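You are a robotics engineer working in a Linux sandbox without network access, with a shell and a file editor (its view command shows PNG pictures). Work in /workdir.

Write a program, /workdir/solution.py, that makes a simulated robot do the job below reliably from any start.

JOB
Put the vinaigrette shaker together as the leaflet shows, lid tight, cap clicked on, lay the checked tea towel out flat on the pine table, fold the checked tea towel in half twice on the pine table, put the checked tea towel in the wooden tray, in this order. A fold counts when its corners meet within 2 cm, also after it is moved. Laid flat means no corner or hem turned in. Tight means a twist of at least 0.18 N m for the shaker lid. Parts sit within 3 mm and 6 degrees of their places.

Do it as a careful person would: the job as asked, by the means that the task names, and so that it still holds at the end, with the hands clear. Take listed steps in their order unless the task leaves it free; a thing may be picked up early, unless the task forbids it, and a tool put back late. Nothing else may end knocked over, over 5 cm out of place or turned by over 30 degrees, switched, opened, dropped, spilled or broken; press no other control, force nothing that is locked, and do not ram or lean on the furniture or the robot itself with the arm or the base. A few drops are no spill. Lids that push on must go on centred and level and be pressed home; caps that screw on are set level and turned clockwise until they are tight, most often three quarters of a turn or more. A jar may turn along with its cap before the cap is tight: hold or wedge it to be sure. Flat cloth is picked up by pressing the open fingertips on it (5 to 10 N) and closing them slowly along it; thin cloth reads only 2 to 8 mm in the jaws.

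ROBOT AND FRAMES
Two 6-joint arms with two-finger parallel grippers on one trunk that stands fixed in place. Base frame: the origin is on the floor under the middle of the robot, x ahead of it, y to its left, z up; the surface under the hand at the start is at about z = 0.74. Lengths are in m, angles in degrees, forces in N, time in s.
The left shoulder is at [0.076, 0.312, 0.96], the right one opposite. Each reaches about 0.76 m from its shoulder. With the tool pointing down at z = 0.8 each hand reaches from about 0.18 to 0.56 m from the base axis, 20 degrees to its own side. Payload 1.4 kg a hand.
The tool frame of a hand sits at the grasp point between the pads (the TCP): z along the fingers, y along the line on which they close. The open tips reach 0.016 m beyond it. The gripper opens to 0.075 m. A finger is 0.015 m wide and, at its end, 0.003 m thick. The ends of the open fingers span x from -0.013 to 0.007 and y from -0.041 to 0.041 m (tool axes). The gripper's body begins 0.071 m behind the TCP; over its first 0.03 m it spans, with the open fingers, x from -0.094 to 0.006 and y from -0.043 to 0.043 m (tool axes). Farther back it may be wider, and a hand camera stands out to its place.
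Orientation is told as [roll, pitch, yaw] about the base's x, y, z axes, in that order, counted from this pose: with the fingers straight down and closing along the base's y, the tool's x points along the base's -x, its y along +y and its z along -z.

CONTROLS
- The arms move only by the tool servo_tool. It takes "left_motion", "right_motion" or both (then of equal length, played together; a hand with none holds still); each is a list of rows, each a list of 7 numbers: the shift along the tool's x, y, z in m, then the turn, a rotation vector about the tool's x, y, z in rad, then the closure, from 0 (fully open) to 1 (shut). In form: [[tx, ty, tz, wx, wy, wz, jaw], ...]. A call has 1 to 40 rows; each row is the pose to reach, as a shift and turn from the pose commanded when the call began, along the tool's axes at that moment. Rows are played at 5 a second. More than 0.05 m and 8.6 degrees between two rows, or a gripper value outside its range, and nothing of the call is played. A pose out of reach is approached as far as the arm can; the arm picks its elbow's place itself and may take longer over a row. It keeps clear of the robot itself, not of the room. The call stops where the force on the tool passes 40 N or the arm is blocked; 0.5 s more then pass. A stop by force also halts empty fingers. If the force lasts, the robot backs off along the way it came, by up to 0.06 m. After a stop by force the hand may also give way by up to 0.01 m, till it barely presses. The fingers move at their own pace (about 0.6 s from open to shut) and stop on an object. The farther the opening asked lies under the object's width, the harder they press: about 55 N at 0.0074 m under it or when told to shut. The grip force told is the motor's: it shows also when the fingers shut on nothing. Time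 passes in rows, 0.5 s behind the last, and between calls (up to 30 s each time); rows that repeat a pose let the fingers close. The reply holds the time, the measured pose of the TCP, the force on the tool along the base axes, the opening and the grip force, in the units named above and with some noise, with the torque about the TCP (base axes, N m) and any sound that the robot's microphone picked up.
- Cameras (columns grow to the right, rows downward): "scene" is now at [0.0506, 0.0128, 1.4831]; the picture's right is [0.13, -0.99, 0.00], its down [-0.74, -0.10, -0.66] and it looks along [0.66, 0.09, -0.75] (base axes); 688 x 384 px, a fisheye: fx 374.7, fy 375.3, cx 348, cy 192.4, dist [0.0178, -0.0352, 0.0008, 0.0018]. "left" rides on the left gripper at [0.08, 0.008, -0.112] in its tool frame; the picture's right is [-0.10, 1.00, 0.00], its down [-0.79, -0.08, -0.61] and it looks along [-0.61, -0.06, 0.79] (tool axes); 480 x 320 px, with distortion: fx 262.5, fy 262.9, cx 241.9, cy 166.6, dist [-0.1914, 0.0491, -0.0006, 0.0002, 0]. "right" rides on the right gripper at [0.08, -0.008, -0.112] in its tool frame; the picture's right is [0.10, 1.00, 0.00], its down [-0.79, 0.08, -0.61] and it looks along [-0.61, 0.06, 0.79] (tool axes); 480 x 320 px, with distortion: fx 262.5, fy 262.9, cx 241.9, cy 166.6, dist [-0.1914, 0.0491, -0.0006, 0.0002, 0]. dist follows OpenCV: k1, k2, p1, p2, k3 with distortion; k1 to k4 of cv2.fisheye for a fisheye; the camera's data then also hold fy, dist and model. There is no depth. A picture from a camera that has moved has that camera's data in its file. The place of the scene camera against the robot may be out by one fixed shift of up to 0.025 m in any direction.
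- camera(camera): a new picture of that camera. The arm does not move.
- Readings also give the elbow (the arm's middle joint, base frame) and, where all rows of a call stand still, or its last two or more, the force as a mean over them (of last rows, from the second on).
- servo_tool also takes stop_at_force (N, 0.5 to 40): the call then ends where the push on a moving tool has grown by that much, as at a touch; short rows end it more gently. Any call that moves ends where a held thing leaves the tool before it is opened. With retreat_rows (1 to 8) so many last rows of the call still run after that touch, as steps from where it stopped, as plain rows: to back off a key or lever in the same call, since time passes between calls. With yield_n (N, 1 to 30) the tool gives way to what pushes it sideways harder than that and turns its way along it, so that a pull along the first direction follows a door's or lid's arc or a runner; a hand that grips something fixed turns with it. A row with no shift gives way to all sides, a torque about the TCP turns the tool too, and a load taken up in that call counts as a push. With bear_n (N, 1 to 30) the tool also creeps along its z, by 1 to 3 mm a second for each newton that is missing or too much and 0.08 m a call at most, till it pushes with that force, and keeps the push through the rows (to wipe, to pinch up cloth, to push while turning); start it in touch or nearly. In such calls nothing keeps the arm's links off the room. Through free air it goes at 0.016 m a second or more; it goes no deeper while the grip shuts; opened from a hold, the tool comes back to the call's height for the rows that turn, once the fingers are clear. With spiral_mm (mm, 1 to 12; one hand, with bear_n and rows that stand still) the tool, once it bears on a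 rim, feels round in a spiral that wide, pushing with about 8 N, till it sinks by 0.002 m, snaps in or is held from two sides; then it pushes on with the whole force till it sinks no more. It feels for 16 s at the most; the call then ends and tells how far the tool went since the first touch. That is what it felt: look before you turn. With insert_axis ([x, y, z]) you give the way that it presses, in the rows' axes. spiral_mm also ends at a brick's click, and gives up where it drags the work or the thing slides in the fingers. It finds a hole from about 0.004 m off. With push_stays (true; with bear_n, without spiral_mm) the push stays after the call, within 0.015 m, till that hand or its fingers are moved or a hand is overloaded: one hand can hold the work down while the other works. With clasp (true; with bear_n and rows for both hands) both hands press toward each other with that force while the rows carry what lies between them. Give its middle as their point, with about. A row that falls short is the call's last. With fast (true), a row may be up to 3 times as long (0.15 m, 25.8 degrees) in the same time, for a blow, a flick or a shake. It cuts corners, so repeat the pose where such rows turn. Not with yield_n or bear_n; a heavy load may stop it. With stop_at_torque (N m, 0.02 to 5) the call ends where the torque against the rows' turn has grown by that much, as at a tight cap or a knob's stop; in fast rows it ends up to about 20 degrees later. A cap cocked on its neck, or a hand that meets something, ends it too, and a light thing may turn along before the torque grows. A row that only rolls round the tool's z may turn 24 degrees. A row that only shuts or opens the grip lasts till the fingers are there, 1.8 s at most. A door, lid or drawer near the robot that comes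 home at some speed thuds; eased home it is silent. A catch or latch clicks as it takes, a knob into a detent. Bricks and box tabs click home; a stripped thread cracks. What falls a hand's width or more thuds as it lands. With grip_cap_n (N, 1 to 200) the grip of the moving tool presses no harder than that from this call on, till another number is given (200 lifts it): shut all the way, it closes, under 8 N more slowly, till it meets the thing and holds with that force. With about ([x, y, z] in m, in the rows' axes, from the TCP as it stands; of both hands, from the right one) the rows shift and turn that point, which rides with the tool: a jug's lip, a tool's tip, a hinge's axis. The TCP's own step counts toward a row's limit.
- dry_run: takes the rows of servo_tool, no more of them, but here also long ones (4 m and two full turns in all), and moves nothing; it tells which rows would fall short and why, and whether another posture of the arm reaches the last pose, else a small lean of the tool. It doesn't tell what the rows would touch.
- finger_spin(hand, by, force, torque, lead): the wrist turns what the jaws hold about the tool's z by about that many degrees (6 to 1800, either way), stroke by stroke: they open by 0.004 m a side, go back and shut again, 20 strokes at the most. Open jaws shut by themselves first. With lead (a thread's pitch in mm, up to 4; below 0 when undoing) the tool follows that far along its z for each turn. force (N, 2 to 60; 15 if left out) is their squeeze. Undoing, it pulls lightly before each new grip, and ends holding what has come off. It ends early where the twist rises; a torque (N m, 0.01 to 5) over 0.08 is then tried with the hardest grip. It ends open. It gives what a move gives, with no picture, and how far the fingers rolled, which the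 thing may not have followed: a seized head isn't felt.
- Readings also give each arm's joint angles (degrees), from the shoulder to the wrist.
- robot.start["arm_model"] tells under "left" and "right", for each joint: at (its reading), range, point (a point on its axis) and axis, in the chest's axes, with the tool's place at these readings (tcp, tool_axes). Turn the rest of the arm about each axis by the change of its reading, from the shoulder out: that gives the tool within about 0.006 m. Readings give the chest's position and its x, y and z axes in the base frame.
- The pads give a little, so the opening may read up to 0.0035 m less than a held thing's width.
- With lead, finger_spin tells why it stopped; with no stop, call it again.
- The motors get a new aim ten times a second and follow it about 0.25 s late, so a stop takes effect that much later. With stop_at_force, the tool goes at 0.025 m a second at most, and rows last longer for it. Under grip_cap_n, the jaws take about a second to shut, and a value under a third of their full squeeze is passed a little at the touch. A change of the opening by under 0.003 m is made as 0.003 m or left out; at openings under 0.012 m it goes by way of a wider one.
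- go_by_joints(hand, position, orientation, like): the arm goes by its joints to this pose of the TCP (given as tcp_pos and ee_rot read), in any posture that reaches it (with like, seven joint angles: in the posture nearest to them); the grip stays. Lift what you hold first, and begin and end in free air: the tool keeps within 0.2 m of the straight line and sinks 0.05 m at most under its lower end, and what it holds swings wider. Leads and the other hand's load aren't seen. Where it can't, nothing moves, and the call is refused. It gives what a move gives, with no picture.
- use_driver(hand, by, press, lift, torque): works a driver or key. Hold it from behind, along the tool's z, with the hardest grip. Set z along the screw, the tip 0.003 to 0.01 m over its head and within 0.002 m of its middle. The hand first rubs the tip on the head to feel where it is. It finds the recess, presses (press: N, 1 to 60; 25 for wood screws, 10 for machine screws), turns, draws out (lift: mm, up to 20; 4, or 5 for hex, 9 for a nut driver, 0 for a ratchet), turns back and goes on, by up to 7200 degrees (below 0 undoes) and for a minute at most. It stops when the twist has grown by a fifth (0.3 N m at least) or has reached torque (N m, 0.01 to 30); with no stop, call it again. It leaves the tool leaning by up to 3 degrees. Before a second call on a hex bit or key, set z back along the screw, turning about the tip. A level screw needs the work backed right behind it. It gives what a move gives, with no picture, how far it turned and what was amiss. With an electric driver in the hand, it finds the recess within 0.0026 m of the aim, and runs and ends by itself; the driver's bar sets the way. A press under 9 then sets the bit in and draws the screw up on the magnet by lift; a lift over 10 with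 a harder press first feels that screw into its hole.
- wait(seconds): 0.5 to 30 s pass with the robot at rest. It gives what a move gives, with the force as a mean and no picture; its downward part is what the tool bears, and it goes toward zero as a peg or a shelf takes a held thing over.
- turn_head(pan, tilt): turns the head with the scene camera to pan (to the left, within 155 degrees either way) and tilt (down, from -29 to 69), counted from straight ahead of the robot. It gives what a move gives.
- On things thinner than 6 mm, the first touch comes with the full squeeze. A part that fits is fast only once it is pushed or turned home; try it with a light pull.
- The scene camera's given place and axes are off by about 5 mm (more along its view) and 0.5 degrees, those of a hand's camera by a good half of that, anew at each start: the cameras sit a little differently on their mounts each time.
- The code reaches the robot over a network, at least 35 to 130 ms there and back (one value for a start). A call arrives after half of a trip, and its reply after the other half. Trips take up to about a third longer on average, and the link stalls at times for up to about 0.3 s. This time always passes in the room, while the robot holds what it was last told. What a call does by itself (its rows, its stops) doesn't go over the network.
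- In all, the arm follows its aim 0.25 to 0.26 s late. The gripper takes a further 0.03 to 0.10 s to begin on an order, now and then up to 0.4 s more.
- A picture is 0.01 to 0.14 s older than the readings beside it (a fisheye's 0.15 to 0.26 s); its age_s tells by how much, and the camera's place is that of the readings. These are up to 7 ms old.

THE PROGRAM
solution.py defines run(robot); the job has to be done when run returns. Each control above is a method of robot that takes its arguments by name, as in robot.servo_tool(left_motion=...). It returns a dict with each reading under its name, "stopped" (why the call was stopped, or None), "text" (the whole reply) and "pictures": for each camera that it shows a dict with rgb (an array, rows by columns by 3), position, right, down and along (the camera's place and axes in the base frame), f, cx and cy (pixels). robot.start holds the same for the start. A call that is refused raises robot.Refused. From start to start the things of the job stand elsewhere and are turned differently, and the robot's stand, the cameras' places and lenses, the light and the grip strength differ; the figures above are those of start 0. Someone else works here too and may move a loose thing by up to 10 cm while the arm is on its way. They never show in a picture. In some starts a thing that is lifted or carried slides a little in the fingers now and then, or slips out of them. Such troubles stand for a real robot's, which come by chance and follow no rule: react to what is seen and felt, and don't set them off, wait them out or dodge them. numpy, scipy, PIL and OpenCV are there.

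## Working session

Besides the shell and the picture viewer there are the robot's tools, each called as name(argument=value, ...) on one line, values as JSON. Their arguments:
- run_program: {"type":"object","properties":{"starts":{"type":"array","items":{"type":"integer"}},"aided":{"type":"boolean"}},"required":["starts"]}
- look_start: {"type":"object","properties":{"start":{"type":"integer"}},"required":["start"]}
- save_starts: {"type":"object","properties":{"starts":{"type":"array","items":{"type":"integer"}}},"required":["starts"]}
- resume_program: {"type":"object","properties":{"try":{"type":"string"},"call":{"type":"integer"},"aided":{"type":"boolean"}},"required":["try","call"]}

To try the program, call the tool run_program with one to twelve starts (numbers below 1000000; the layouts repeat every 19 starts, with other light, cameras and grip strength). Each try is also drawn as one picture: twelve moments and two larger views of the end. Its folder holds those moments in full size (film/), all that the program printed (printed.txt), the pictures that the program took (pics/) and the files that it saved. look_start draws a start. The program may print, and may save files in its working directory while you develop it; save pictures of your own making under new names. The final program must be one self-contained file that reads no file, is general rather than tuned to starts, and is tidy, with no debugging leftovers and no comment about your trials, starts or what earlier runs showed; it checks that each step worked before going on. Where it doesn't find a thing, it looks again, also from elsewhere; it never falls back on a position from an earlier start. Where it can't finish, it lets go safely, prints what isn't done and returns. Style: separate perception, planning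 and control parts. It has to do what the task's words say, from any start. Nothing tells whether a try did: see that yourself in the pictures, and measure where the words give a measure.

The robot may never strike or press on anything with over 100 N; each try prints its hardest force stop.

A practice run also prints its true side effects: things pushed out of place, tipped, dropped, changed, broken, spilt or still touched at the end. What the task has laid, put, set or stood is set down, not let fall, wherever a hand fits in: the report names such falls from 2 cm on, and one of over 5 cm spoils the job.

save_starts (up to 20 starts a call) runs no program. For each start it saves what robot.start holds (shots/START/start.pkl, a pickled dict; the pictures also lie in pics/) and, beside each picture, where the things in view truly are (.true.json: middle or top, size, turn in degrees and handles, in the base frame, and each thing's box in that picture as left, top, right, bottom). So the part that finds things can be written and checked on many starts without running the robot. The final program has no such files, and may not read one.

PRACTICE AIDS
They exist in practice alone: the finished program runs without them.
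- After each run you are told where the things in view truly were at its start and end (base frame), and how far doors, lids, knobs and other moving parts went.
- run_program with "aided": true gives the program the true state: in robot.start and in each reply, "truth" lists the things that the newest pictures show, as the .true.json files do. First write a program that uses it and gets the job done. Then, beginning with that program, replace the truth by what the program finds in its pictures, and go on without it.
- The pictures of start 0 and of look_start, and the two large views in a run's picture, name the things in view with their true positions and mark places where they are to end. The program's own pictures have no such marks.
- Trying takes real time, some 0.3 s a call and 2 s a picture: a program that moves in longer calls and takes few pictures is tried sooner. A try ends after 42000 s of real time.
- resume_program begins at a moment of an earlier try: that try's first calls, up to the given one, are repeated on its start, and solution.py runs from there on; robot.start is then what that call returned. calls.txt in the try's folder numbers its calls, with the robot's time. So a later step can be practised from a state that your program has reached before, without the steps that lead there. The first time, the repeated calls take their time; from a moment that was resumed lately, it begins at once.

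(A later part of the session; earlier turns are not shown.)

View /workdir/view/a.png

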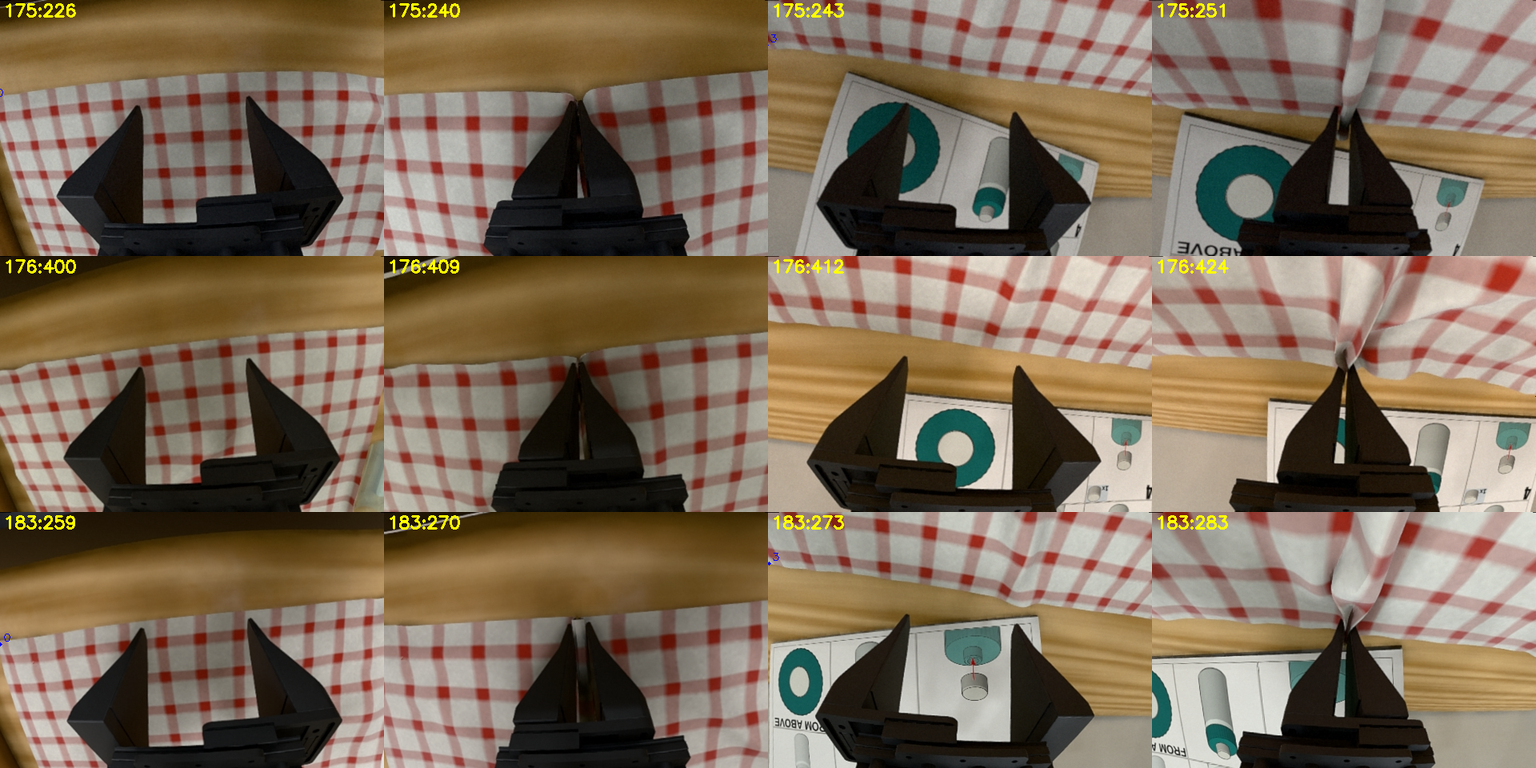

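```bash
cd /workdir/dev; cat env.py dry.py; sed -n 1,200p dbg.py | cut -c1-220; cat y0.py; cat mk.sh
```

```text
import sys; sys.path.insert(0,'/workdir/dev')
import build, mont, glob, json
open('/tmp/sol_dev.py','w').write(build.source(True)); sys.path.insert(0,'/tmp')
from sol_dev import *
import sol_dev
def show(ims,cols=2,scale=1.0,out='/workdir/view/a.png'): mont.mont([np.ascontiguousarray(i) for i in ims],out,cols,scale)
"""dry.py LIB CLASS 'body' RUN:CHECKPOINT : runs a body on a kinematic robot that always sees the checkpoint's scene picture"""
from fake import *
run,cp=sys.argv[4].split(':'); run=glob.glob(f'/workdir/runs/{run}*')[0].split('/')[-1]
rig=FakeRig(run,cp); layout,parts=rig.extra[:2]; job=getattr(sol_dev,sys.argv[2])(rig,layout,parts.values()); L,R=rig.arms; sol_dev.PARTS[0]=parts
rig.view=[v for v in rig.L['views'] if v.fisheye and v.call<=rig.L['states'][cp][0]][-1]; sol_dev.TRUTH.update(rig.view.truth); rig.room=job.room
g=vars(sol_dev); g.update(job=job,rig=rig,L=L,R=R); exec(open(sys.argv[1]).read(),g); exec(sys.argv[3],g); print('rows',rig.rows)

import pickle, time, zlib, base64, traceback
np.set_printoptions(precision=3, suppress=True, linewidth=200)
LOG = {'calls': [], 'views': [], 'lines': [], 'states': {}, 'data': []}
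TRUTH = {}
CALL0 = [0]
def ncall(): return CALL0[0] + len(LOG['calls'])
def trace(*a, level=1):
    s = f'[{ncall()}] ' + ' '.join(f'{x:.4g}' if isinstance(x, (float, np.floating)) else str(x).replace('np.float64', '') for x in a)
    LOG['lines'].append(s)
    if level == 0: print(s)
    if level == 2 and a[0] != 'settle': LOG['lines'].pop()
def trace_view(v): v.call = ncall(); v.truth = dict(TRUTH); LOG['views'].append(v)
def keep(name, *a): LOG['data'].append((ncall(), name, a))
KNOWN = {h + x for h in ('left', 'right') for x in ['_tcp_pos', '_ee_rot', '_force', '_torque', '_opening', '_grip_force', '_joint angles', '_elbow', '_mean force', " joints allow a turn about the tool's z of"]} | {'time
class Spy:
    def __init__(s, robot):
        s.robot = robot; s.start = robot.start; s.Refused = robot.Refused; s.note(robot.start); s.t0 = time.time()
    def note(s, r):
        for t in r.get('truth') or []: TRUTH[t['name']] = t
    def __getattr__(s, name):
        def f(**a):
            r = getattr(s.robot, name)(**a); s.note(r)
            LOG['calls'].append((name, a, {k: v for k, v in r.items() if k != 'pictures'}))
            extra = [l for l in r['text'].split('\n') if l.split(':')[0] not in KNOWN and not l.startswith('stops so far')]
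            if extra and name != 'camera': trace('   >', ' | '.join(extra)[:300])
            return r
        return f
def plain(o):
    if isinstance(o, Kind): return ("@kind", o.name)
    if isinstance(o, (Pose, View, Slab, Arm, Chain)) or hasattr(o, '__dataclass_fields__') or type(o).__name__ in ('Scene', 'World', 'Layout'):
        return ('@', type(o).__name__, {k: plain(v) for k, v in o.__dict__.items()})
    if isinstance(o, dict): return {plain(k) if isinstance(k, Kind) else k: plain(v) for k, v in o.items()}
    if isinstance(o, list): return [plain(v) for v in o]
    if isinstance(o, tuple): return tuple(plain(v) for v in o)
    return o
def unplain(o):
    if isinstance(o, tuple) and len(o) == 2 and isinstance(o[0], str) and o[0] == "@kind": return KINDS[o[1]]
    if isinstance(o, tuple) and len(o) == 3 and isinstance(o[0], str) and o[0] == '@':
        x = object.__new__(globals()[o[1]]); x.__dict__.update({k: unplain(v) for k, v in o[2].items()}); return x
    if isinstance(o, dict): return {unplain(k): unplain(v) for k, v in o.items()}
    if isinstance(o, list): return [unplain(v) for v in o]
    if isinstance(o, tuple): return tuple(unplain(v) for v in o)
    return o
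def checkpoint(name, rig, extra=None):
    LOG['states'][name] = (ncall(), pickle.dumps(plain((rig.arms, rig.scene_error, extra)))); trace('checkpoint', name)
def restore(robot, blob):
    n, s = pickle.loads(zlib.decompress(base64.b64decode(blob))); CALL0[0] = LOG['call0'] = n
    rig = object.__new__(Rig); rig.robot = robot; rig.sounds = []; rig.time = 0
    rig.arms, rig.scene_error, extra = unplain(pickle.loads(s)); rig.left, rig.right = rig.arms; RIG[0] = rig
    return rig, extra
def save_log(robot):
    open('trace.txt', 'w').write('\n'.join(LOG['lines']) + '\n')
    views, LOG['views'] = LOG['views'], []
    for k in range(0, len(views), 40): pickle.dump(plain(views[k:k + 40]), open(f'views{k // 40:03}.pkl', 'wb'))
    pickle.dump(plain(LOG), open('log.pkl', 'wb')); print('real', round(time.time() - robot.t0), 'calls', ncall())
def debug_run(robot, body):
    robot = Spy(robot)
    try: body(robot)
    except Exception: trace(traceback.format_exc()[-350:], level=0)
    finally: save_log(robot)
def load_log(name, views=True):
    import glob
    log = unplain(pickle.load(open(f'/workdir/runs/{name}/log.pkl', 'rb')))
    for f in sorted(glob.glob(f'/workdir/runs/{name}/views*.pkl')) * views: log['views'] += unplain(pickle.load(open(f, 'rb')))
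    return log

TNAMES = {'shaker': 'shaker lid', 'bottle with the strainer': 'strainer insert', 'bottle': 'vinaigrette shaker', 'strainer': 'strainer insert', 'lid': 'shaker lid', 'cap': 'spout cap'}
def verdict(part):
    t = TRUTH.get(TNAMES[part.kind.name])
    return '' if not t else f"err {(((part.at(0.122) if part.kind is SHAKER else part.at(0.119) if part.kind is OPEN_SHAKER else part.middle) - t['centre']) * 1000).round(1)} t{part.tilt:.0f}/{t['tilt']}"
def truths(*names):
    return ' '.join(f"{n}{TRUTH[TNAMES[n]]['centre']}t{TRUTH[TNAMES[n]]['tilt']}y{TRUTH[TNAMES[n]]['yaw']:.0f}" for n in names or list(TNAMES)[2:] if TNAMES[n] in TRUTH)
KINDS = {k.name: k for k in (BOTTLE, STRAINER, LID, CAP, SHAKER, OPEN_SHAKER)}
def towel_truth(corner=None):
    t = TRUTH.get('checked tea towel')
    if not t: return ''
    c = np.array(t['own_corners'])
    if corner is None: return f"open {t['lies_open']} top {t['top_z']} " + ' '.join(str(x) for x in c)
    k = norm((c - corner.tip)[:, :2]).argmin()
    return f'c{k} err {((corner.tip - c[k]) * 1000).round(0)}'
def towel_held(arm):
    RIG[0].look(arm); t = TRUTH.get('checked tea towel')
    if not t: return ''
    d = np.array(t['own_corners']) - arm.pose.to_base(TIPS); k = norm(d).argmin()
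    return f'holds c{k} at {(d[k] * 1000).round(0)}'
RIG = [None]
def C(): return np.array(TRUTH['checked tea towel']['own_corners']) if 'checked tea towel' in TRUTH else np.zeros((4,3))
def mm(v): return (np.asarray(v)*1000).round(0).astype(int).tolist()
def near_truth(p,r=0.06): return {k:mm(d) for k,d in enumerate(C()-p) if norm(d)<r}
def gaps():
    c=C(); t=TRUTH.get('checked tea towel',{}); return 'c1-c0',mm(c[1]-c[0]),'c2-c3',mm(c[2]-c[3]),'c3-c0',mm(c[3]-c[0]),'max',round(1000*norm(c[:,None]-c).max()),round(1000*norm((c[:,None]-c)[...,:2]).max()),'open',t.ge
def spy(name,*arms):
    for a in arms or [None]: RIG[0].look(a)
    trace(name,mm(C()-(0,0,TABLE)),[(mm(a.pose.to_base(TIPS)-a.target.to_base(TIPS)),near_truth(a.pose.to_base(TIPS),0.08)) for a in arms if a])
def sides():
    c=C(); return 'sides',mm(norm(c-np.roll(c,-1,0))),'diag',mm(norm(c[:2]-c[2:])),'open',TRUTH.get('checked tea towel',{}).get('lies_open'),'top',TRUTH.get('checked tea towel',{}).get('top_z')
def uv(way):
    c=C(); k=np.argmax(c[:,2]); return 'uv',mm((c-c[k])@np.array([heading(way),heading(way+90)]).T),'z',mm(c[:,2]-TABLE),'max',mm(norm(c[:,None]-c).max())
PARTS=[{}]
def mark(name,job): checkpoint(name,job.rig,(job.layout,PARTS[0],{a.name:g for a,g in job.grips.items()}))
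def resume(robot,cls):
    rig,(layout,parts,*extra)=restore(robot,BLOBS[min(BLOBS,key=lambda t:abs(t-robot.start['time']))]); PARTS[0]=parts; job=cls(rig,layout,parts.values())
    if extra and isinstance(extra[0],dict): job.grips={getattr(rig,n):g for n,g in extra[0].items()}
    return job
def other(job,cls): return cls(job.rig,job.layout,PARTS[0].values())
RNG=np.random.default_rng(1)
def pick(*a): return a[RNG.integers(len(a))]
def terse(*a): return str(a).replace(',','').replace("'",'')[1:-1]
def fold_truth(way,half=False):
    c=C(); c=np.c_[c@np.array([heading(way),heading(way+90)]).T,c[:,2]-TABLE]
    if not c[:,:2].any(): return ''
    if half:
        c=c[np.lexsort((c[:,2],c[:,0]>c[:,0].mean()))]; return terse('near',mm((c[1]-c[0])[:2]),'far',mm((c[3]-c[2])[:2]),'z',mm(c[:,2]))
    c=c[np.argsort(c[:,2])]; return terse(mm((c[1:]-c[0])[:,:2]),'z',mm(c[:,2]),'max',mm(norm(c[:,None]-c).max()))
def _stretch(self,station,trailing):
    self.abreast([station],0.45,trailing); return 0.45
Spreader.stretch=_stretch
def carries(): print("\n".join(l[4:] for l in LOG["lines"] if "carry" in l)[-1200:])
#!/bin/bash
# mk.sh LIB CLASS 'body' RUN:CHECKPOINT...
cd /workdir/dev; cat $1 > /tmp/x.py; printf 'def body(robot):\n    job=resume(robot,%s); rig=job.rig; L,R=rig.arms\n    %s\n' "$2" "$3" >> /tmp/x.py; shift 3; python3 build.py /tmp/x.py "$@"
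```

```bash
cd /workdir/dev; cat > d2.py <<'E'
from env import *
ims=[]
for d in sorted(g for p in sys.argv[1:] for g in glob.glob(f'/workdir/runs/{p}*')):
    r=d.split('/')[-1]
    if not re.search(r'checkpoint (FirstFold|.?flat)',open(d+'/trace.txt').read()): continue
    L=load_log(r)
    for name,(n,blob) in L['states'].items():
        if not re.match(r'FirstFold|.?flat',name): continue
        layout=unplain(pickle.loads(blob))[2][0]; vs=[v for v in L['views'] if v.call>=n-1]
        v0=[v for v in L['views'] if v.fisheye and v.call<=n][-1]
        S=Sheet(Cloth(v0,layout),0); c0=np.array(v0.truth['checked tea towel']['own_corners'])
        o=np.argsort((c0[:,0]>c0[:,0].mean())*2+(c0[:,1]<c0[:,1].mean()))  # nearL nearR farL farR
        hs=[v for v in vs if not v.fisheye and v.call>n][:4]
        ends=[int(l[1:l.index(']')]) for l in L['lines'] if re.match(r'\[\d+\] (checked|fold1)',l) and int(l[1:l.index(']')])>n]
        if len(hs)<4 or not ends or ends[0]>n+70: continue
        c1=np.array([v for v in vs if v.call<=ends[0]][-1].truth['checked tea towel']['own_corners'])[o]
        for k,side in enumerate((-1,1)):
            pre,post=hs[2*k:2*k+2]; spot=vec(side*S.size[0]/2,0); p=S.at(*spot)
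            seen=S.seen_again(spot,Cloth(pre,layout,patch(p))); ac=heading(S.yaw+90); al=heading(S.yaw)
            if seen is None: continue
            cp=np.array(pre.truth['checked tea towel']['own_corners'])[o][2*k:2*k+2]; cq=np.array(post.truth['checked tea towel']['own_corners'])[o][2*k:2*k+2]
            tips=post.hand.to_base(TIPS); cl=Cloth(post,layout,patch(tips)); ch=(cl.checks-tips[:2])@np.array([ac[:2],-side*al[:2]]).T
            ch=ch[ch[:,1]<0.03]; ch=ch[np.argsort(ch[:,0])]; pitch=2*S.half(1)/S.size[1]
            ph=(-S.middle[1])%CHECK
            print(r[4:],name[:6],'near' if side<0 else 'far ','ph',mm(ph),'seen-true',mm((seen-cp.mean(0))@ac),'moved',mm((cq-cp)@ac),'free',mm((cq-tips)@ac),'checks',mm(ch[:,0]),'d',mm(((ph*pitch-ch[:,0]-np.sign(ch[:,0])*0.028)+0.02)%(CHECK*pitch)-0.02),'TRUE',mm((c1[2*k+1]-c1[2*k])[:2]))
            im=post.from_above(post.rgb.astype(np.float32),patch(tips),CLOTH_LEVEL).astype(np.uint8).copy()
            for q in patch(tips).cells(np.vstack([cl.checks,tips[:2]])): cv2.circle(im,(int(q[1]),int(q[0])),2,(0,0,255),-1)
            ims.append(cv2.resize(im[::-1,::-1],(300,300)))
show(ims,6,0.85)
E
python3 d2.py 108 109 135
```

```text
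start134 aflat near ph 4 seen-true 7 moved [-17, 21] free [213, -230] checks [-58, -20, 28, 67] d [12, 13, -14, -14] TRUE [-8, -6]
start134 aflat far  ph 4 seen-true 3 moved [-33, 16] free [206, -232] checks [-57, -18, 14, 22, 53, 57, 90] d [11, 11, 0, -8, 0, -4, 2] TRUE [-4, -7]
start135 aflat near ph 6 seen-true -1 moved [-17, 20] free [227, -229] checks [-96, -55, -16, 29, 69] d [12, 11, 11, -12, -12] TRUE [-2, -12]
start135 aflat far  ph 6 seen-true 2 moved [-17, 21] free [226, -229] checks [-98, -56, -16, 29, 69] d [14, 12, 11, -11, -12] TRUE [13, -19]
start137 aflat near ph 5 seen-true -9 moved [-17, 20] free [233, -215] checks [-99, -56, -17, 29, 69] d [17, 12, 11, -14, -16] TRUE [12, 5]
start137 aflat far  ph 5 seen-true -4 moved [-40, 17] free [202, -214] checks [-82, -42, -7, 15, 47] d [0, -1, 1, 0, 6] TRUE [1, 1]
start139 aflat near ph 35 seen-true -5 moved [-18, 23] free [231, -219] checks [-66, -27, 19, 58] d [11, 11, -12, -12] TRUE [14, -8]
start139 aflat far  ph 35 seen-true -1 moved [-19, 35] free [226, -205] checks [-91, -87, -16, 16, 55, 99] d [-4, -7, -1, -9, -10, -14] TRUE [12, -2]
start150 aflat near ph 6 seen-true -2 moved [-24, 38] free [222, -208] checks [-82, -45, 26, 66] d [-1, 0, -9, -9] TRUE [-30, -15]
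start150 aflat far  ph 6 seen-true 0 moved [-25, 39] free [215, -210] checks [-41, 17, 57] d [-3, 1, 0] TRUE [-19, -2]
start153 aflat near ph 5 seen-true -1 moved [-16, 17] free [227, -228] checks [-100, -56, -17, 29, 69] d [15, 11, 11, -13, -13] TRUE [-3, -3]
start153 aflat far  ph 5 seen-true 7 moved [-25, 23] free [209, -235] checks [-99, -56, -16, 0, 15] d [14, 10, 9, -6, 1] TRUE [-10, -9]
start158 aflat near ph 6 seen-true -6 moved [-28, 34] free [219, -212] checks [-85, -44, 15, 25, 54, 60, 95] d [1, 0, 2, -8, 2, -4, 1] TRUE [8, -5]
start158 aflat far  ph 6 seen-true -1 moved [-43, 26] free [204, -221] checks [-83, -43, -5, 11, 46, 84] d [-1, -2, -1, 6, 10, 11] TRUE [5, -2]
start159 aflat near ph 5 seen-true -4 moved [-20, 21] free [230, -223] checks [-56, -18, 29, 69] d [10, 12, -14, -14] TRUE [-7, 1]
start159 aflat far  ph 5 seen-true 1 moved [-28, 40] free [211, -208] checks [-43, 15, 55] d [-2, 1, 0] TRUE [-7, -4]
start167 aflat near ph 5 seen-true 0 moved [-35, 37] free [212, -211] checks [-82, -41, 12, 52, 92] d [-2, -4, 3, 3, 2] TRUE [-1, -1]
start167 aflat far  ph 5 seen-true 4 moved [-29, 33] free [212, -214] checks [-82, -42, -5, 52, 92] d [-3, -4, -1, 3, 2] TRUE [-6, -8]
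start175 FirstF near ph 6 seen-true -1 moved [-30, 35] free [213, -214] checks [-85, -44, 22, 59] d [0, -1, -5, -3] TRUE [-1, 13]
start175 FirstF far  ph 6 seen-true -1 moved [-24, 24] free [227, -214] checks [-82, -42, -5, 30, 68] d [-3, -4, -1, -13, -12] TRUE [3, 27]
start176 FirstF near ph 4 seen-true -5 moved [-29, 27] free [217, -218] checks [-96, -55, -16, 14, 55, 98] d [11, 10, 9, 1, -1, -5] TRUE [6, -21]
start176 FirstF far  ph 4 seen-true 3 moved [-41, 27] free [203, -216] checks [-83, -42, 18, 52, 90] d [-1, -4, -3, 2, 3] TRUE [23, -25]
start176 FirstF near ph 34 seen-true -8 moved [-26, 35] free [228, -201] checks [-55, -18, 16, 55] d [-1, 0, -12, -12] TRUE [21, 10]
start176 FirstF far  ph 34 seen-true -1 moved [-26, 25] free [218, -222] checks [-59, -17, 2, 14, 55, 97] d [3, 0, 2, -10, -11, -15] TRUE [19, 18]
start183 FirstF near ph 6 seen-true 2 moved [-16, 31] free [224, -213] checks [-88, -47, 29, 68] d [4, 2, -12, -12] TRUE [-23, 27]
start183 FirstF far  ph 6 seen-true 3 moved [-27, 33] free [213, -212] checks [-82, -40, -6, 14, 54, 93] d [-2, -5, 0, 3, 3, 3] TRUE [-21, -7]
start188 FirstF near ph 5 seen-true 0 moved [-32, 33] free [215, -214] checks [-83, -43, 15, 54, 94] d [-1, -2, 1, 1, -1] TRUE [0, -1]
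start188 FirstF far  ph 5 seen-true 3 moved [-39, 31] free [210, -212] checks [-41, 15] d [-4, 1] TRUE [1, -7]
```

```bash
cd /workdir/runs; for r in 135_start175 135_start176 135_start183 135_start188 134_start159; do echo == $r; awk '/checkpoint (Stower|fold2)/{p=1} /checkpoint laid/{p=0} (p||FILENAME~/134/)&&/square|slid|pressed|level|checked|shut|under \[?-?[0-9]|TROUBLE/{print}' $r/trace.txt | cut -c1-150 | head -44; done; cd ../dev;  python3 w2.py 135_start17,135_start18 square 5 0.6
```

```text
== 135_start175
[347] square [54, 80, 0] -88 [[4 -28] [-9 -12] [-6 -4]] z [1 1 5 12] max 28
[351] pressed [([-3, 2, 10], (8.7))]
[353] level [[38, 21, 9]]
[354] slid [2.22 2.91 4.93]
[356] level [[56, 34, -10]]
[357] slid [ 0.5   2.08 13.1 ]
[360] level [[-34, -28, -29, -10]]
[361] slid [4.15 1.37 5.74]
[368] square [4, -17, 0] -35 [[6 -28] [-9 -12] [-16 26]] z [1 1 4 8] max 58
[373] pressed [([-1, -1, 11], (6.3))]
[373] level [[10]]
[374] slid [-2.14 -3.    4.54]
[376] level [[17, 22, 9]]
[377] slid [2.41 2.49 9.61]
[381] level [[-40, -37, -31, -31, -9]]
[382] slid [1.15 0.42 5.43]
[389] square [-1, 0, 0] -21 [[6 -28] [-9 -12] [-15 26]] z [1 1 4 8] max 59
[394] pressed [([1, 0, 11], (6.7))]
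[394] level [[-10]]
[395] slid [-3.81  0.05  7.31]
[399] level [[-33, -31, -24, -24, -12]]
[400] slid [-2.05 -0.71  5.53]
[401] level [[23, 11]]
[402] slid [1.95 0.97 9.18]
[409] square [8, -1, 0] -1 [[5 -28] [-10 -12] [-13 25]] z [1 1 4 8] max 57
[414] pressed [([-1, 0, 9], (3.9))]
[418] under 11 [[6 -28] [-9 -13] [-13 25]] z [1 1 4 8] max 57 [233, -64, 744]
[421] shut [[261, -58, 9], [224, -63, 4], [209, -80, 1], [236, -73, 1]] [([4, -8, 1], {})]
[421] shut 0.0031 [[6 -27] [-10 -12] [-14 25]] z [1 1 4 9] max 57
[429] checked 989 [196 260] [187 258] 15 -93 [[3 -27] [-7 -12] [-7 18]] z [6 6 10 13] max 46
[429] TROUBLE 989 the folds have come apart on the way into the tray ['checked']
== 135_start176
[879] square [-1, 82, 0] -103 [[2 31] [-2 4] [15 20]] z [1 1 10 16] max 31
[886] pressed [([-2, 3, 8], (8.7))]
[890] level [[40, 24, 23, 22, 9]]
[891] slid [1.69 3.31 3.11]
[892] level [[33, -6]]
[893] slid [-1.68  1.85  8.76]
[898] level [[-42, -37, -34, -28, -22, -7]]
[899] slid [4.01 1.41 2.93]
[906] square [-27, -7, 0] -59 [[2 31] [-3 3] [13 25]] z [1 1 9 19] max 33
[913] pressed [([-1, 0, 8], (8.4))]
[917] level [[27, 26, 21, 18, 13]]
[918] slid [-4.89 -0.44  7.86]
[924] level [[-51, -42, -36, -25, -28, -21, 3]]
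[925] slid [-4.45 -2.85  6.74]
[929] level [[43, 28, 28, 17, 7]]
[930] slid [1.72 1.05 3.3 ]
[937] square [3, -2, 0] -29 [[0 31] [-3 3] [13 25]] z [1 1 9 20] max 34
[943] pressed [([-1, 2, 8], (8.0))]
[943] level [[11]]
[944] slid [ 2.88 -0.52  6.76]
[945] level [[18, 15]]
[946] slid [2.5  0.91 6.36]
[946] level [[-10]]
[947] slid [3.22 1.22 6.81]
[954] square [4, 4, 0] -8 [[0 31] [-3 3] [9 34]] z [1 1 9 18] max 39
[958] pressed [([-3, 1, 8], (8.6))]
[958] level [[-16]]
[959] slid [2.58 2.47 8.4 ]
[961] level [[-31, -21, -15]]
[962] slid [ 0.65 -0.1   6.3 ]
[962] level [[7]]
[963] slid [0.76 0.02 6.88]
[970] square [3, 4, 0] -3 [[-1 31] [-3 3] [8 32]] z [1 1 9 15] max 36
[975] pressed [([-2, -1, 8], (4.6))]
[979] under -4 [[-1 31] [-3 2] [9 31]] z [1 1 9 13] max 34 [286, -11, 746]
[982] shut [[272, -5, 9], [300, -20, 13], [301, -10, 1], [270, -8, 1]] [([3, -7, -2], {})]
[982] shut 0 [[-1 31] [-3 2] [9 31]] z [1 1 9 13] max 34
[990] square [4, 4, 0] -3 [[-1 31] [-3 2] [9 31]] z [1 1 9 13] max 34
[995] pressed [([1, 0, 8], (3.0))]
[999] under 5 [[-1 31] [-3 2] [9 31]] z [1 1 9 13] max 34 [286, -11, 746]
[1002] shut [[271, -7, 9], [299, -21, 13], [299, -12, 1], [269, -9, 1]] [([4, 0, 0], {})]
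[1002] shut 0.0032 [[0 30] [-2 2] [9 31]] z [1 1 9 13] max 34
[1010] checked 2304 [189 272] [186 262] 15 -103 [[1 30] [1 -3] [12 27]] z [6 6 12 18] max 34
[1017] pressed [([-2, 2, -2], (6.4))]
== 135_start183
[365] square [79, 85, 0] -79 [[-19 12] [6 14] [-22 32]] z [1 1 1 7] max 39
[369] pressed [([-3, 0, 9], (7.4))]
[374] level [[39, 28, 22, 18, 18, 8]]
[375] slid [1.87 2.43 1.35]
[376] level [[28, -4]]
[377] slid [ 1.91  3.81 11.77]
[383] level [[-44, -43, -37, -25, -21, -21, 4]]
[384] slid [2.54 1.45 3.03]
[391] square [-4, -2, 0] -26 [[-24 -6] [-47 56] [-7 -12]] z [1 1 2 3] max 79
[397] pressed [([-2, -1, 10], (8.6))]
[402] level [[23, 18, 20, 22, 18, 5]]
[403] slid [-2.53 -0.61  6.61]
[406] level [[-29, -25, -25, -13]]
[407] slid [ 1.85  0.95 -0.58]
[407] level [[-11]]
[408] slid [ 1.77  0.22 15.26]
[415] square [-7, 3, 0] -15 [[23 -65] [48 -60] [40 -72]] z [1 1 1 3] max 82
[420] pressed [([0, 1, 10], (6.7))]
[420] level [[7]]
[421] slid [-2.71 -0.65  6.81]
[421] level [[-16]]
[422] slid [1.35 1.22 0.73]
[423] level [[-30, -14]]
[424] slid [ 0.14  0.17 10.15]
[431] square [-5, 4, 0] -11 [[25 -69] [49 -63] [41 -75]] z [1 1 1 3] max 86
[436] pressed [([-2, 1, 10], (6.8))]
[436] level [[4]]
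[437] slid [-2.43 -1.39  6.49]
[437] level [[-15]]
[438] slid [1.42 0.82 1.75]
[439] level [[-29, -15]]
[440] slid [ 0.29 -0.54 10.72]
[447] square [-6, 5, 0] -7 [[24 -70] [49 -63] [41 -76]] z [1 1 1 3] max 86
[452] pressed [([-3, 1, 10], (7.4))]
[452] level [[-3]]
[453] slid [-2.51 -1.08  7.12]
[453] level [[-7]]
[454] slid [0.83 1.39 0.83]
[455] level [[-33, -6]]
[456] slid [-0.14 -1.28 11.81]
[462] TROUBLE 1023 the folded towel does not slide into place ['square_up']
[467] checked 1030 [276 191] [264 175] 38 12 [[-68 -25] [-62 -49] [-75 -42]] z [1 1 1 3] max 86
== 135_start188
[344] square [127, 100, 0] -80 [[-4 6] [-9 -7] [-5 -11]] z [1 2 4 9] max 18
[348] pressed [([-3, 1, 6], (8.5))]
[349] level [[18, 3]]
[350] slid [3.22 1.93 5.07]
[352] level [[50, 39, -14]]
[353] slid [-1.14 -0.04  8.36]
[355] level [[-25, -22, -13]]
[356] slid [-0.29  1.36 10.53]
[363] square [20, 14, 0] -16 [[-2 6] [-8 -7] [-6 -5]] z [1 2 5 11] max 14
[368] pressed [([-1, 0, 7], (7.5))]
[368] level [[-7]]
[369] slid [3.28 1.47 2.7 ]
[371] level [[44, 23, 14]]
[372] slid [-2.74  0.42 10.37]
[376] level [[-34, -26, -22, -19, -16]]
[377] slid [1.56 1.12 1.76]
[384] square [14, 13, 0] -6 [[-3 6] [-8 -7] [-8 -4]] z [1 2 5 11] max 14
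[389] pressed [([-2, 5, 5], (3.8))]
[393] under 23 [[-2 6] [-7 -8] [-8 -5]] z [1 2 4 10] max 15 [127, -82, 744]
[396] shut [[129, -85, 1], [134, -80, 2], [119, -80, 4], [122, -79, 10]] [([-3, 6, 3], {})]
[396] shut 0.004 [[-3 6] [-8 -8] [-8 -5]] z [1 2 4 10] max 15
[404] checked 914 [182 252] [183 249] 8 -78 [[0 4] [0 -8] [4 -9]] z [6 8 11 16] max 16
== 134_start159
[336] square [23, 94, 0] -99 [[5 -1] [3 4] [11 1]] z [6 1 1 1] max 12
[341] pressed [([-3, -2, 4], (7.5))]
[342] level [[34, 15]]
[343] slid [1.96 3.93 3.89]
[344] level [[52, 15]]
[345] slid [ 1.57  2.34 11.95]
[349] level [[-35, -32, -24, -24, -6]]
[350] slid [3.35 1.45 3.57]
[356] square [-6, 7, 0] -29 [[9 -13] [8 -9] [15 -11]] z [7 1 1 1] max 20
[360] pressed [([0, -1, 4], (6.7))]
[363] level [[18, 20, 17, 14]]
[364] slid [-2.73  0.08  6.23]
[368] level [[-23, -17, -23, -20, -4]]
[369] slid [1.66 1.32 6.61]
[369] level [[9]]
[370] slid [2.71 1.37 3.34]
[376] square [-2, 7, 0] -4 [[9 -13] [7 -8] [16 -11]] z [7 1 1 1] max 20
[380] pressed [([4, 0, 2], (5.2))]
[384] under 12 [[10 -13] [8 -8] [17 -11]] z [7 1 1 1] max 21 [276, 12, 742]
[387] shut [[283, 18, 7], [269, 10, 1], [274, 12, 1], [271, 4, 1]] [([6, 3, -1], {})]
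[387] shut 0.0036 [[10 -13] [7 -8] [15 -10]] z [7 1 1 1] max 19 [274, 11, 742]
18
```

View /workdir/view/a.png

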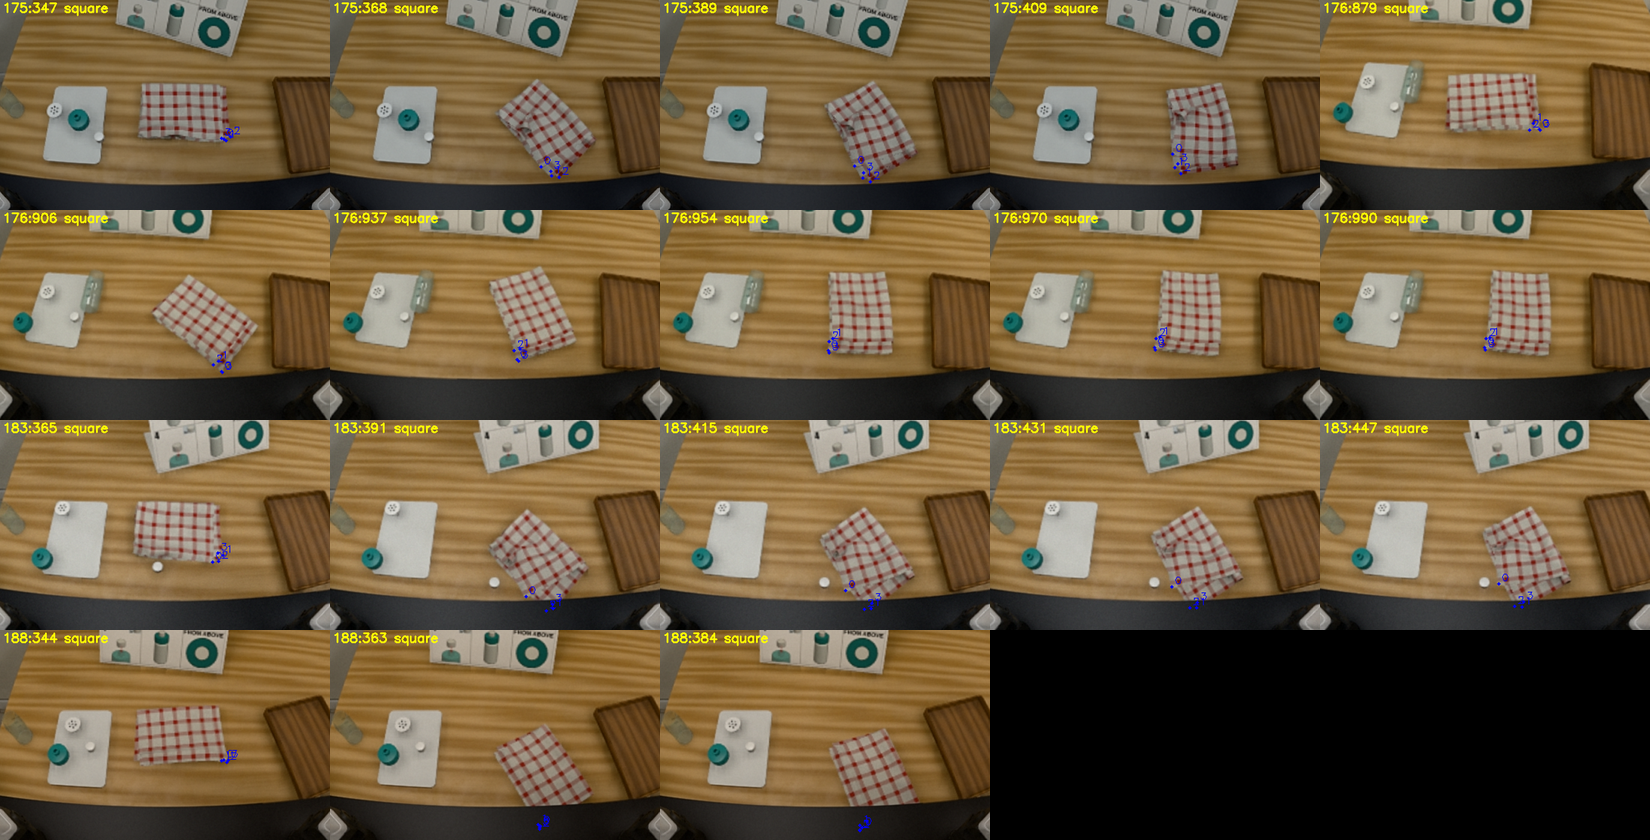

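```bash
cd /workdir/dev; cat a1.py | head -40; python3 a1.py 135 | cut -c1-600
```

```text
import re,glob,sys,numpy as np
rows={}
for f in sorted(g for p in sys.argv[1:] for g in glob.glob(f'../runs/{p}*/trace.txt')):
    s=f.split('/')[2][9:]; prev=None; act=[]
    for l in open(f):
        w=l.split()
        if len(w)<2: continue
        if w[1]=='laid':
            o=float(w[4]); c=np.array([float(x) for x in re.findall(r'-?\d\.\d*',l.split('top')[1])[1:]]).reshape(4,3)
            sd=np.linalg.norm(c-np.roll(c,-1,0),axis=1); df=np.round((np.array([.495,.35,.495,.35])-sd)*1000).astype(int)
            if prev and act: rows.setdefault(act[-1],[]).append(f"{s}:{w[0][1:-1]} {prev[0]}({prev[1]})>{o}({df.max()})")
            prev=(o,df.max()); act=['open:none']
        elif w[1]=='pass': act.append(w[3]+w[2])
        elif w[1]=='patted': act.append('pat')
        elif w[1]=='hang' and act[-1].startswith('open'): act.append('open:lay'+last)
        elif w[1]=='shown': last=w[2]
        elif w[1]=='TROUBLE': act.append('T:'+' '.join(w[2:8]))
        elif w[1]=='flat': prev=None
for k,v in sorted(rows.items()): print(k,len(v),'|',' | '.join(v))
T:1026 setting an array element with 1 | 173:455 0.53(252)>0.53(252)
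T:1089 the towel's lowest corner is 1 | 175:470 0.27(468)>0.15(467)
T:1118 the towel's lowest corner is 1 | 183:505 0.25(470)>0.15(467)
T:1637 the right hand has no 1 | 183:724 0.91(26)>0.45(270)
T:1701 a pose is out of 1 | 179:743 0.96(42)>0.98(42)
astride-1 4 | 176:363 0.85(94)>0.98(12) | 179:719 0.9(68)>0.96(42) | 179:778 0.98(42)>0.89(51) | 183:694 0.87(80)>0.91(26)
astride1 1 | 175:201 0.9(50)>0.96(34)
blunt-1 7 | 173:330 0.86(89)>0.86(48) | 173:448 0.81(130)>0.53(252) | 176:671 0.9(80)>0.77(95) | 179:259 0.86(130)>0.84(136) | 179:322 0.84(148)>0.9(66) | 179:409 0.91(43)>0.88(67) | 179:647 0.92(63)>0.91(54)
blunt1 8 | 173:296 0.82(58)>0.86(89) | 173:362 0.86(48)>0.84(139) | 173:394 0.84(139)>0.81(130) | 179:226 0.82(123)>0.86(130) | 179:291 0.84(136)>0.84(148) | 179:355 0.9(66)>0.93(34) | 179:586 0.93(53)>0.92(74) | 179:683 0.91(54)>0.9(68)
open:lay-1 1 | 176:330 0.45(200)>0.85(94)
open:lay1 13 | 173:166 0.16(320)>0.73(171) | 173:263 0.73(171)>0.82(58) | 173:580 0.49(238)>0.7(210) | 175:167 0.17(309)>0.9(50) | 175:696 0.22(459)>0.59(162) | 176:637 0.44(231)>0.9(80) | 176:745 0.77(95)>0.97(9) | 179:193 0.16(319)>0.82(123) | 179:550 0.4(128)>0.93(53) | 183:235 0.45(145)>0.95(30) | 183:653 0.27(434)>0.87(80) | 183:798 0.45(270)>0.93(33) | 188:212 0.18(324)>0.96(7)
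open:none 14 | 173:496 0.53(252)>0.49(238) | 173:623 0.7(210)>0.31(386) | 173:660 0.31(386)>0.42(232) | 173:712 0.42(232)>0.31(250) | 175:517 0.15(467)>0.25(463) | 175:572 0.25(463)>0.21(442) | 175:617 0.21(442)>0.22(459) | 176:178 0.16(315)>0.41(165) | 176:242 0.41(165)>0.45(200) | 176:373 0.98(12)>0.98(13) | 176:560 0.27(477)>0.44(231) | 179:472 0.88(67)>0.4(128) | 183:155 0.16(319)>0.45(145) | 183:576 0.15(467)>0.27(434)
pat 7 | 175:224 0.96(34)>0.99(6) | 176:398 0.98(13)>0.97(4) | 176:768 0.97(9)>0.96(5) | 179:378 0.93(34)>0.91(43) | 179:609 0.92(74)>0.92(63) | 183:257 0.95(30)>0.98(11) | 188:237 0.96(7)>0.98(1)
```

```bash
cd /workdir/dev; python3 w2.py 135_start175,135_start188 laid 6 0.5
```

```text
13
```

View /workdir/view/a.png

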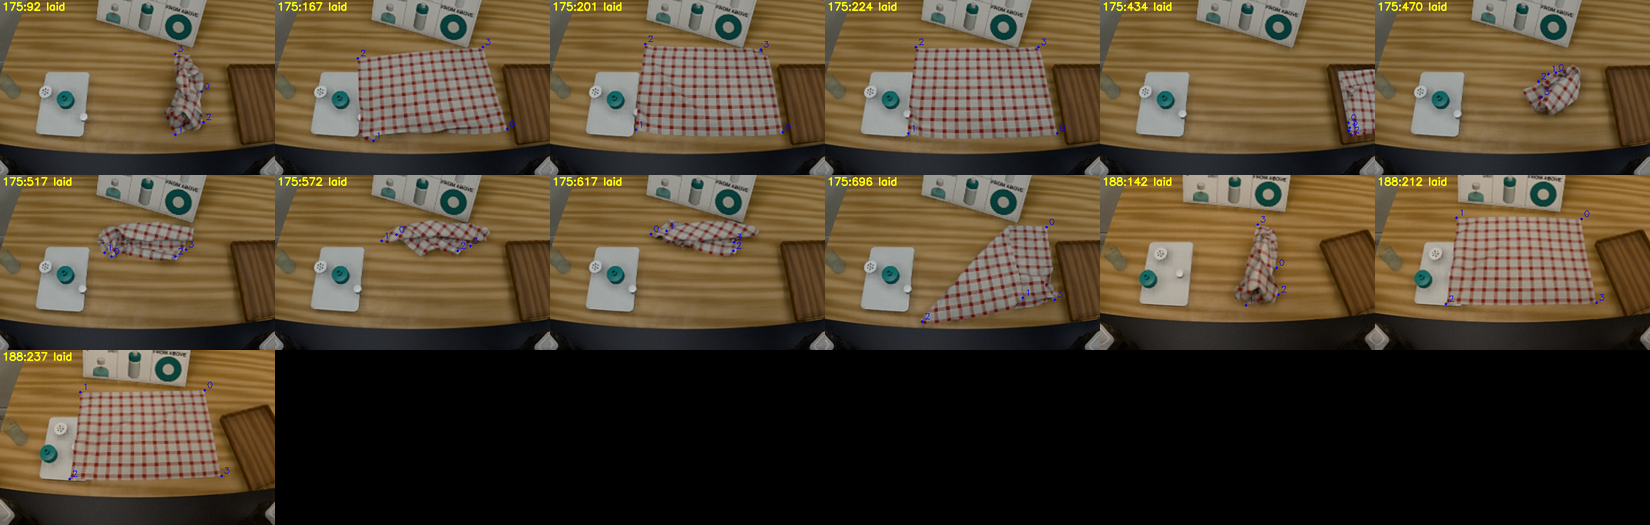

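```bash
cd /workdir/dev; python3 w2.py 135_start173,135_start179 laid 5 0.62
```

```text
32
```

View /workdir/view/a.png

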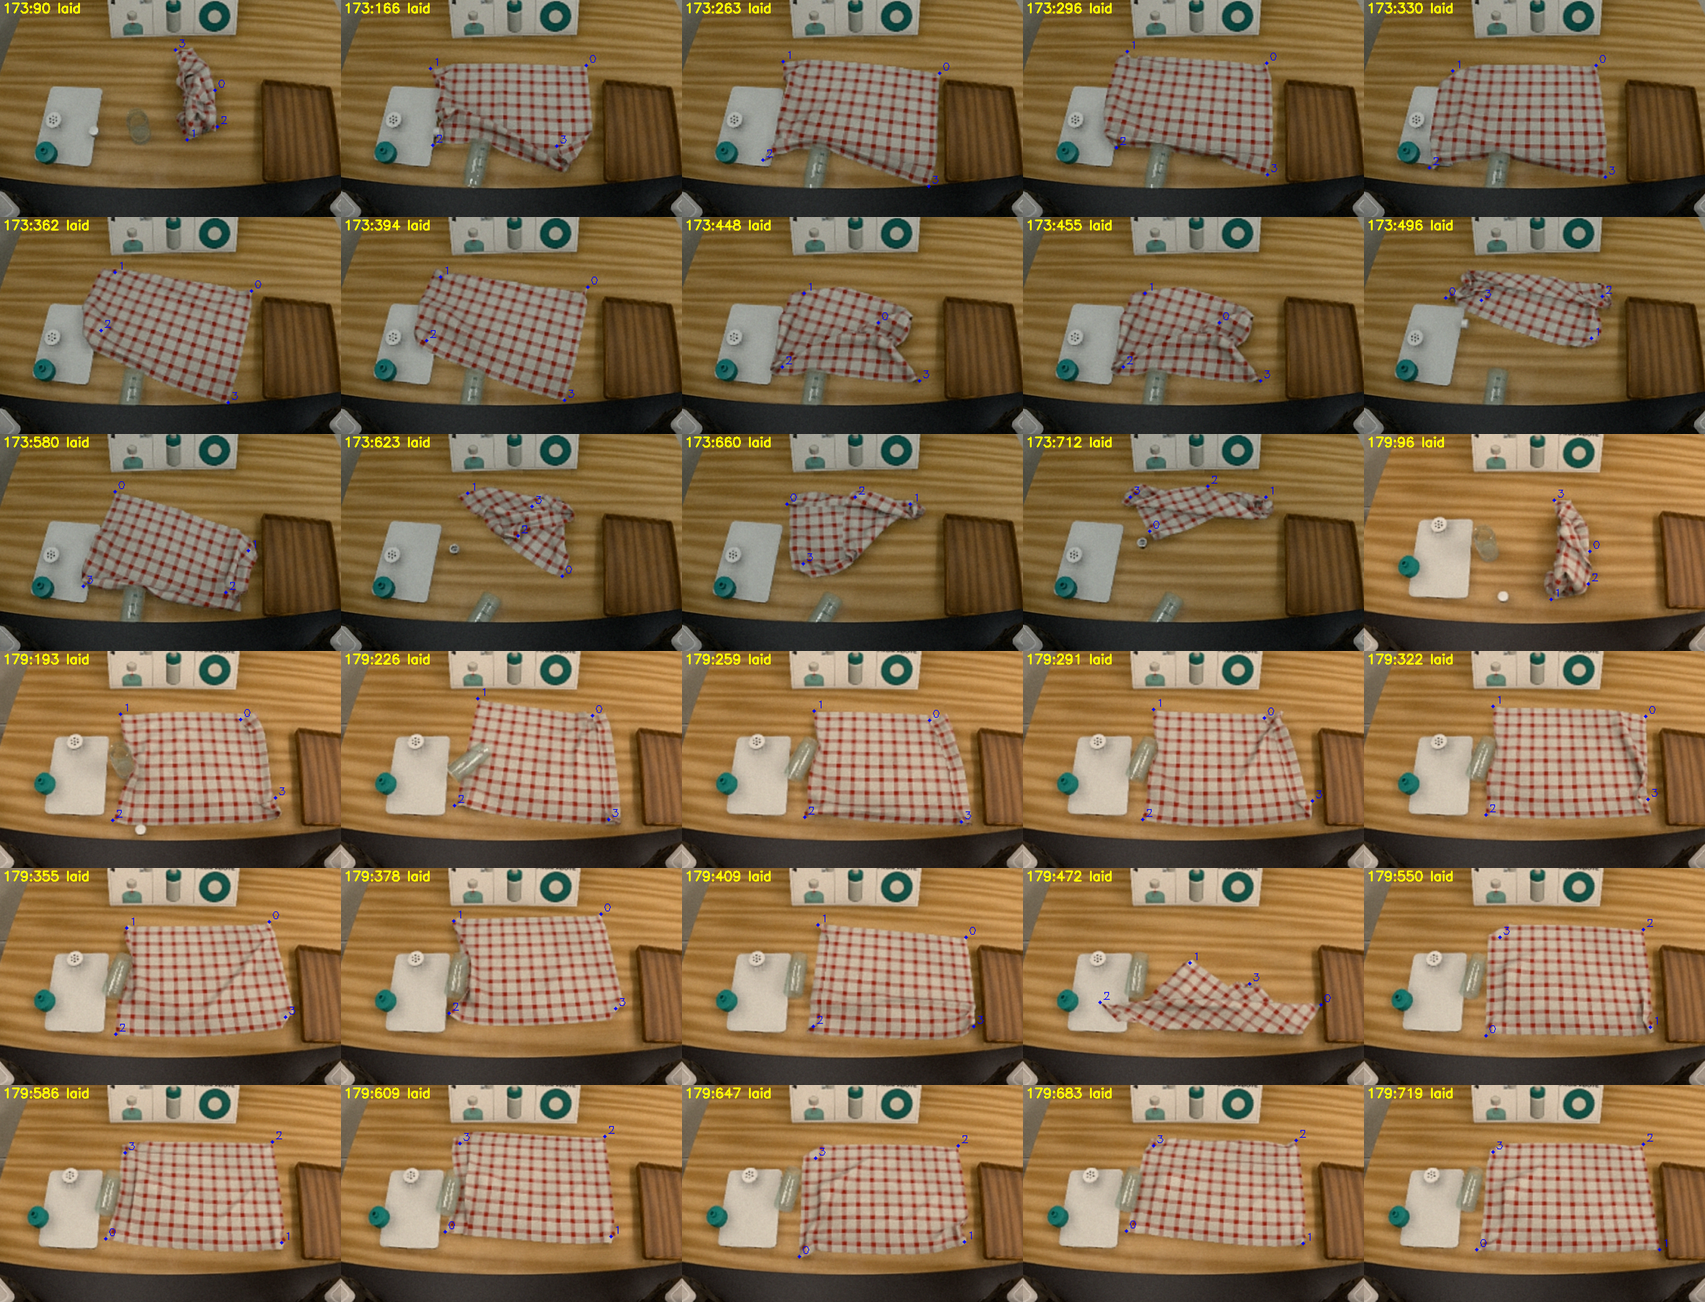

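```bash
cd /workdir/dev; python3 q.py 6 0.58 135_start179:535-720; grep -E "hang|pinched|pass|landed" ../runs/135_start179/trace.txt | tail -22 | cut -c1-200
```

```text
37
[540] hang [[590, 108, 343], [619, -298, 362], [683, -287, 69], [603, 132, 80]] []
[542] landed [[244, 113, 18], [256, -306, 1], [571, -357, 3], [543, 101, 1]] []
[567] pinched [('left', 0.0024, 45, 8, 'holds c3 at [-5. -6.  0.]'), ('right', 0.0024, -47, 6, 'holds c2 at [ 16. -18.  15.]')]
[567] pass 1 blunt 45
[574] hang [[179, 190, 95], [175, -281, 51], [172, -321, 388], [166, 146, 334]] []
[576] landed [[268, 166, 1], [258, -312, 1], [579, -332, 42], [531, 130, 0]] []
[629] pinched [('left', 0.0025, -45, 25, 'holds c0 at [-10.  15.  16.]'), ('right', 0.0025, 34, 17, 'holds c1 at [-5. -7.  1.]')]
[629] pass -1 blunt 90
[636] hang [[584, 114, 333], [597, -293, 371], [629, -368, 137], [614, 99, 104]] []
[638] landed [[234, 116, 17], [256, -302, 24], [571, -350, 14], [533, 104, 2]] []
[665] pinched [('left', 0.0019, 45, 2, 'holds c3 at [ -4. -13.  -0.]'), ('right', 0.0024, -45, 7, 'holds c2 at [ 19. -18.  16.]')]
[665] pass 1 blunt 90
[672] hang [[162, 169, 82], [172, -306, 44], [173, -310, 390], [167, 125, 344]] []
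[674] landed [[269, 170, 5], [242, -313, 1], [569, -320, 38], [543, 111, 1]] []
[701] pinched [('left', 0.0024, -56, 2, 'holds c0 at [-10.  19.  16.]'), ('right', 0.0018, 48, 7, 'holds c1 at [-23.  -9. -17.]')]
[701] pass -1 astride 45
[709] hang [[595, 148, 354], [617, -323, 353], [650, -364, 90], [611, 104, 65]] []
[711] landed [[251, 139, 31], [240, -327, 1], [577, -358, 7], [548, 123, 1]] []
[758] pinched [('left', 0.0027, -72, 16, 'holds c0 at [-1.  7. -3.]'), ('right', 0.0019, 48, 26, 'holds c1 at [ -6. -11.  -4.]')]
[758] pass -1 astride 45
[766] hang [[611, 159, 363], [602, -327, 379], [648, -341, 68], [598, 126, 83]] []
[768] landed [[258, 154, 14], [264, -336, 18], [569, -334, 1], [547, 158, 1]] []
```

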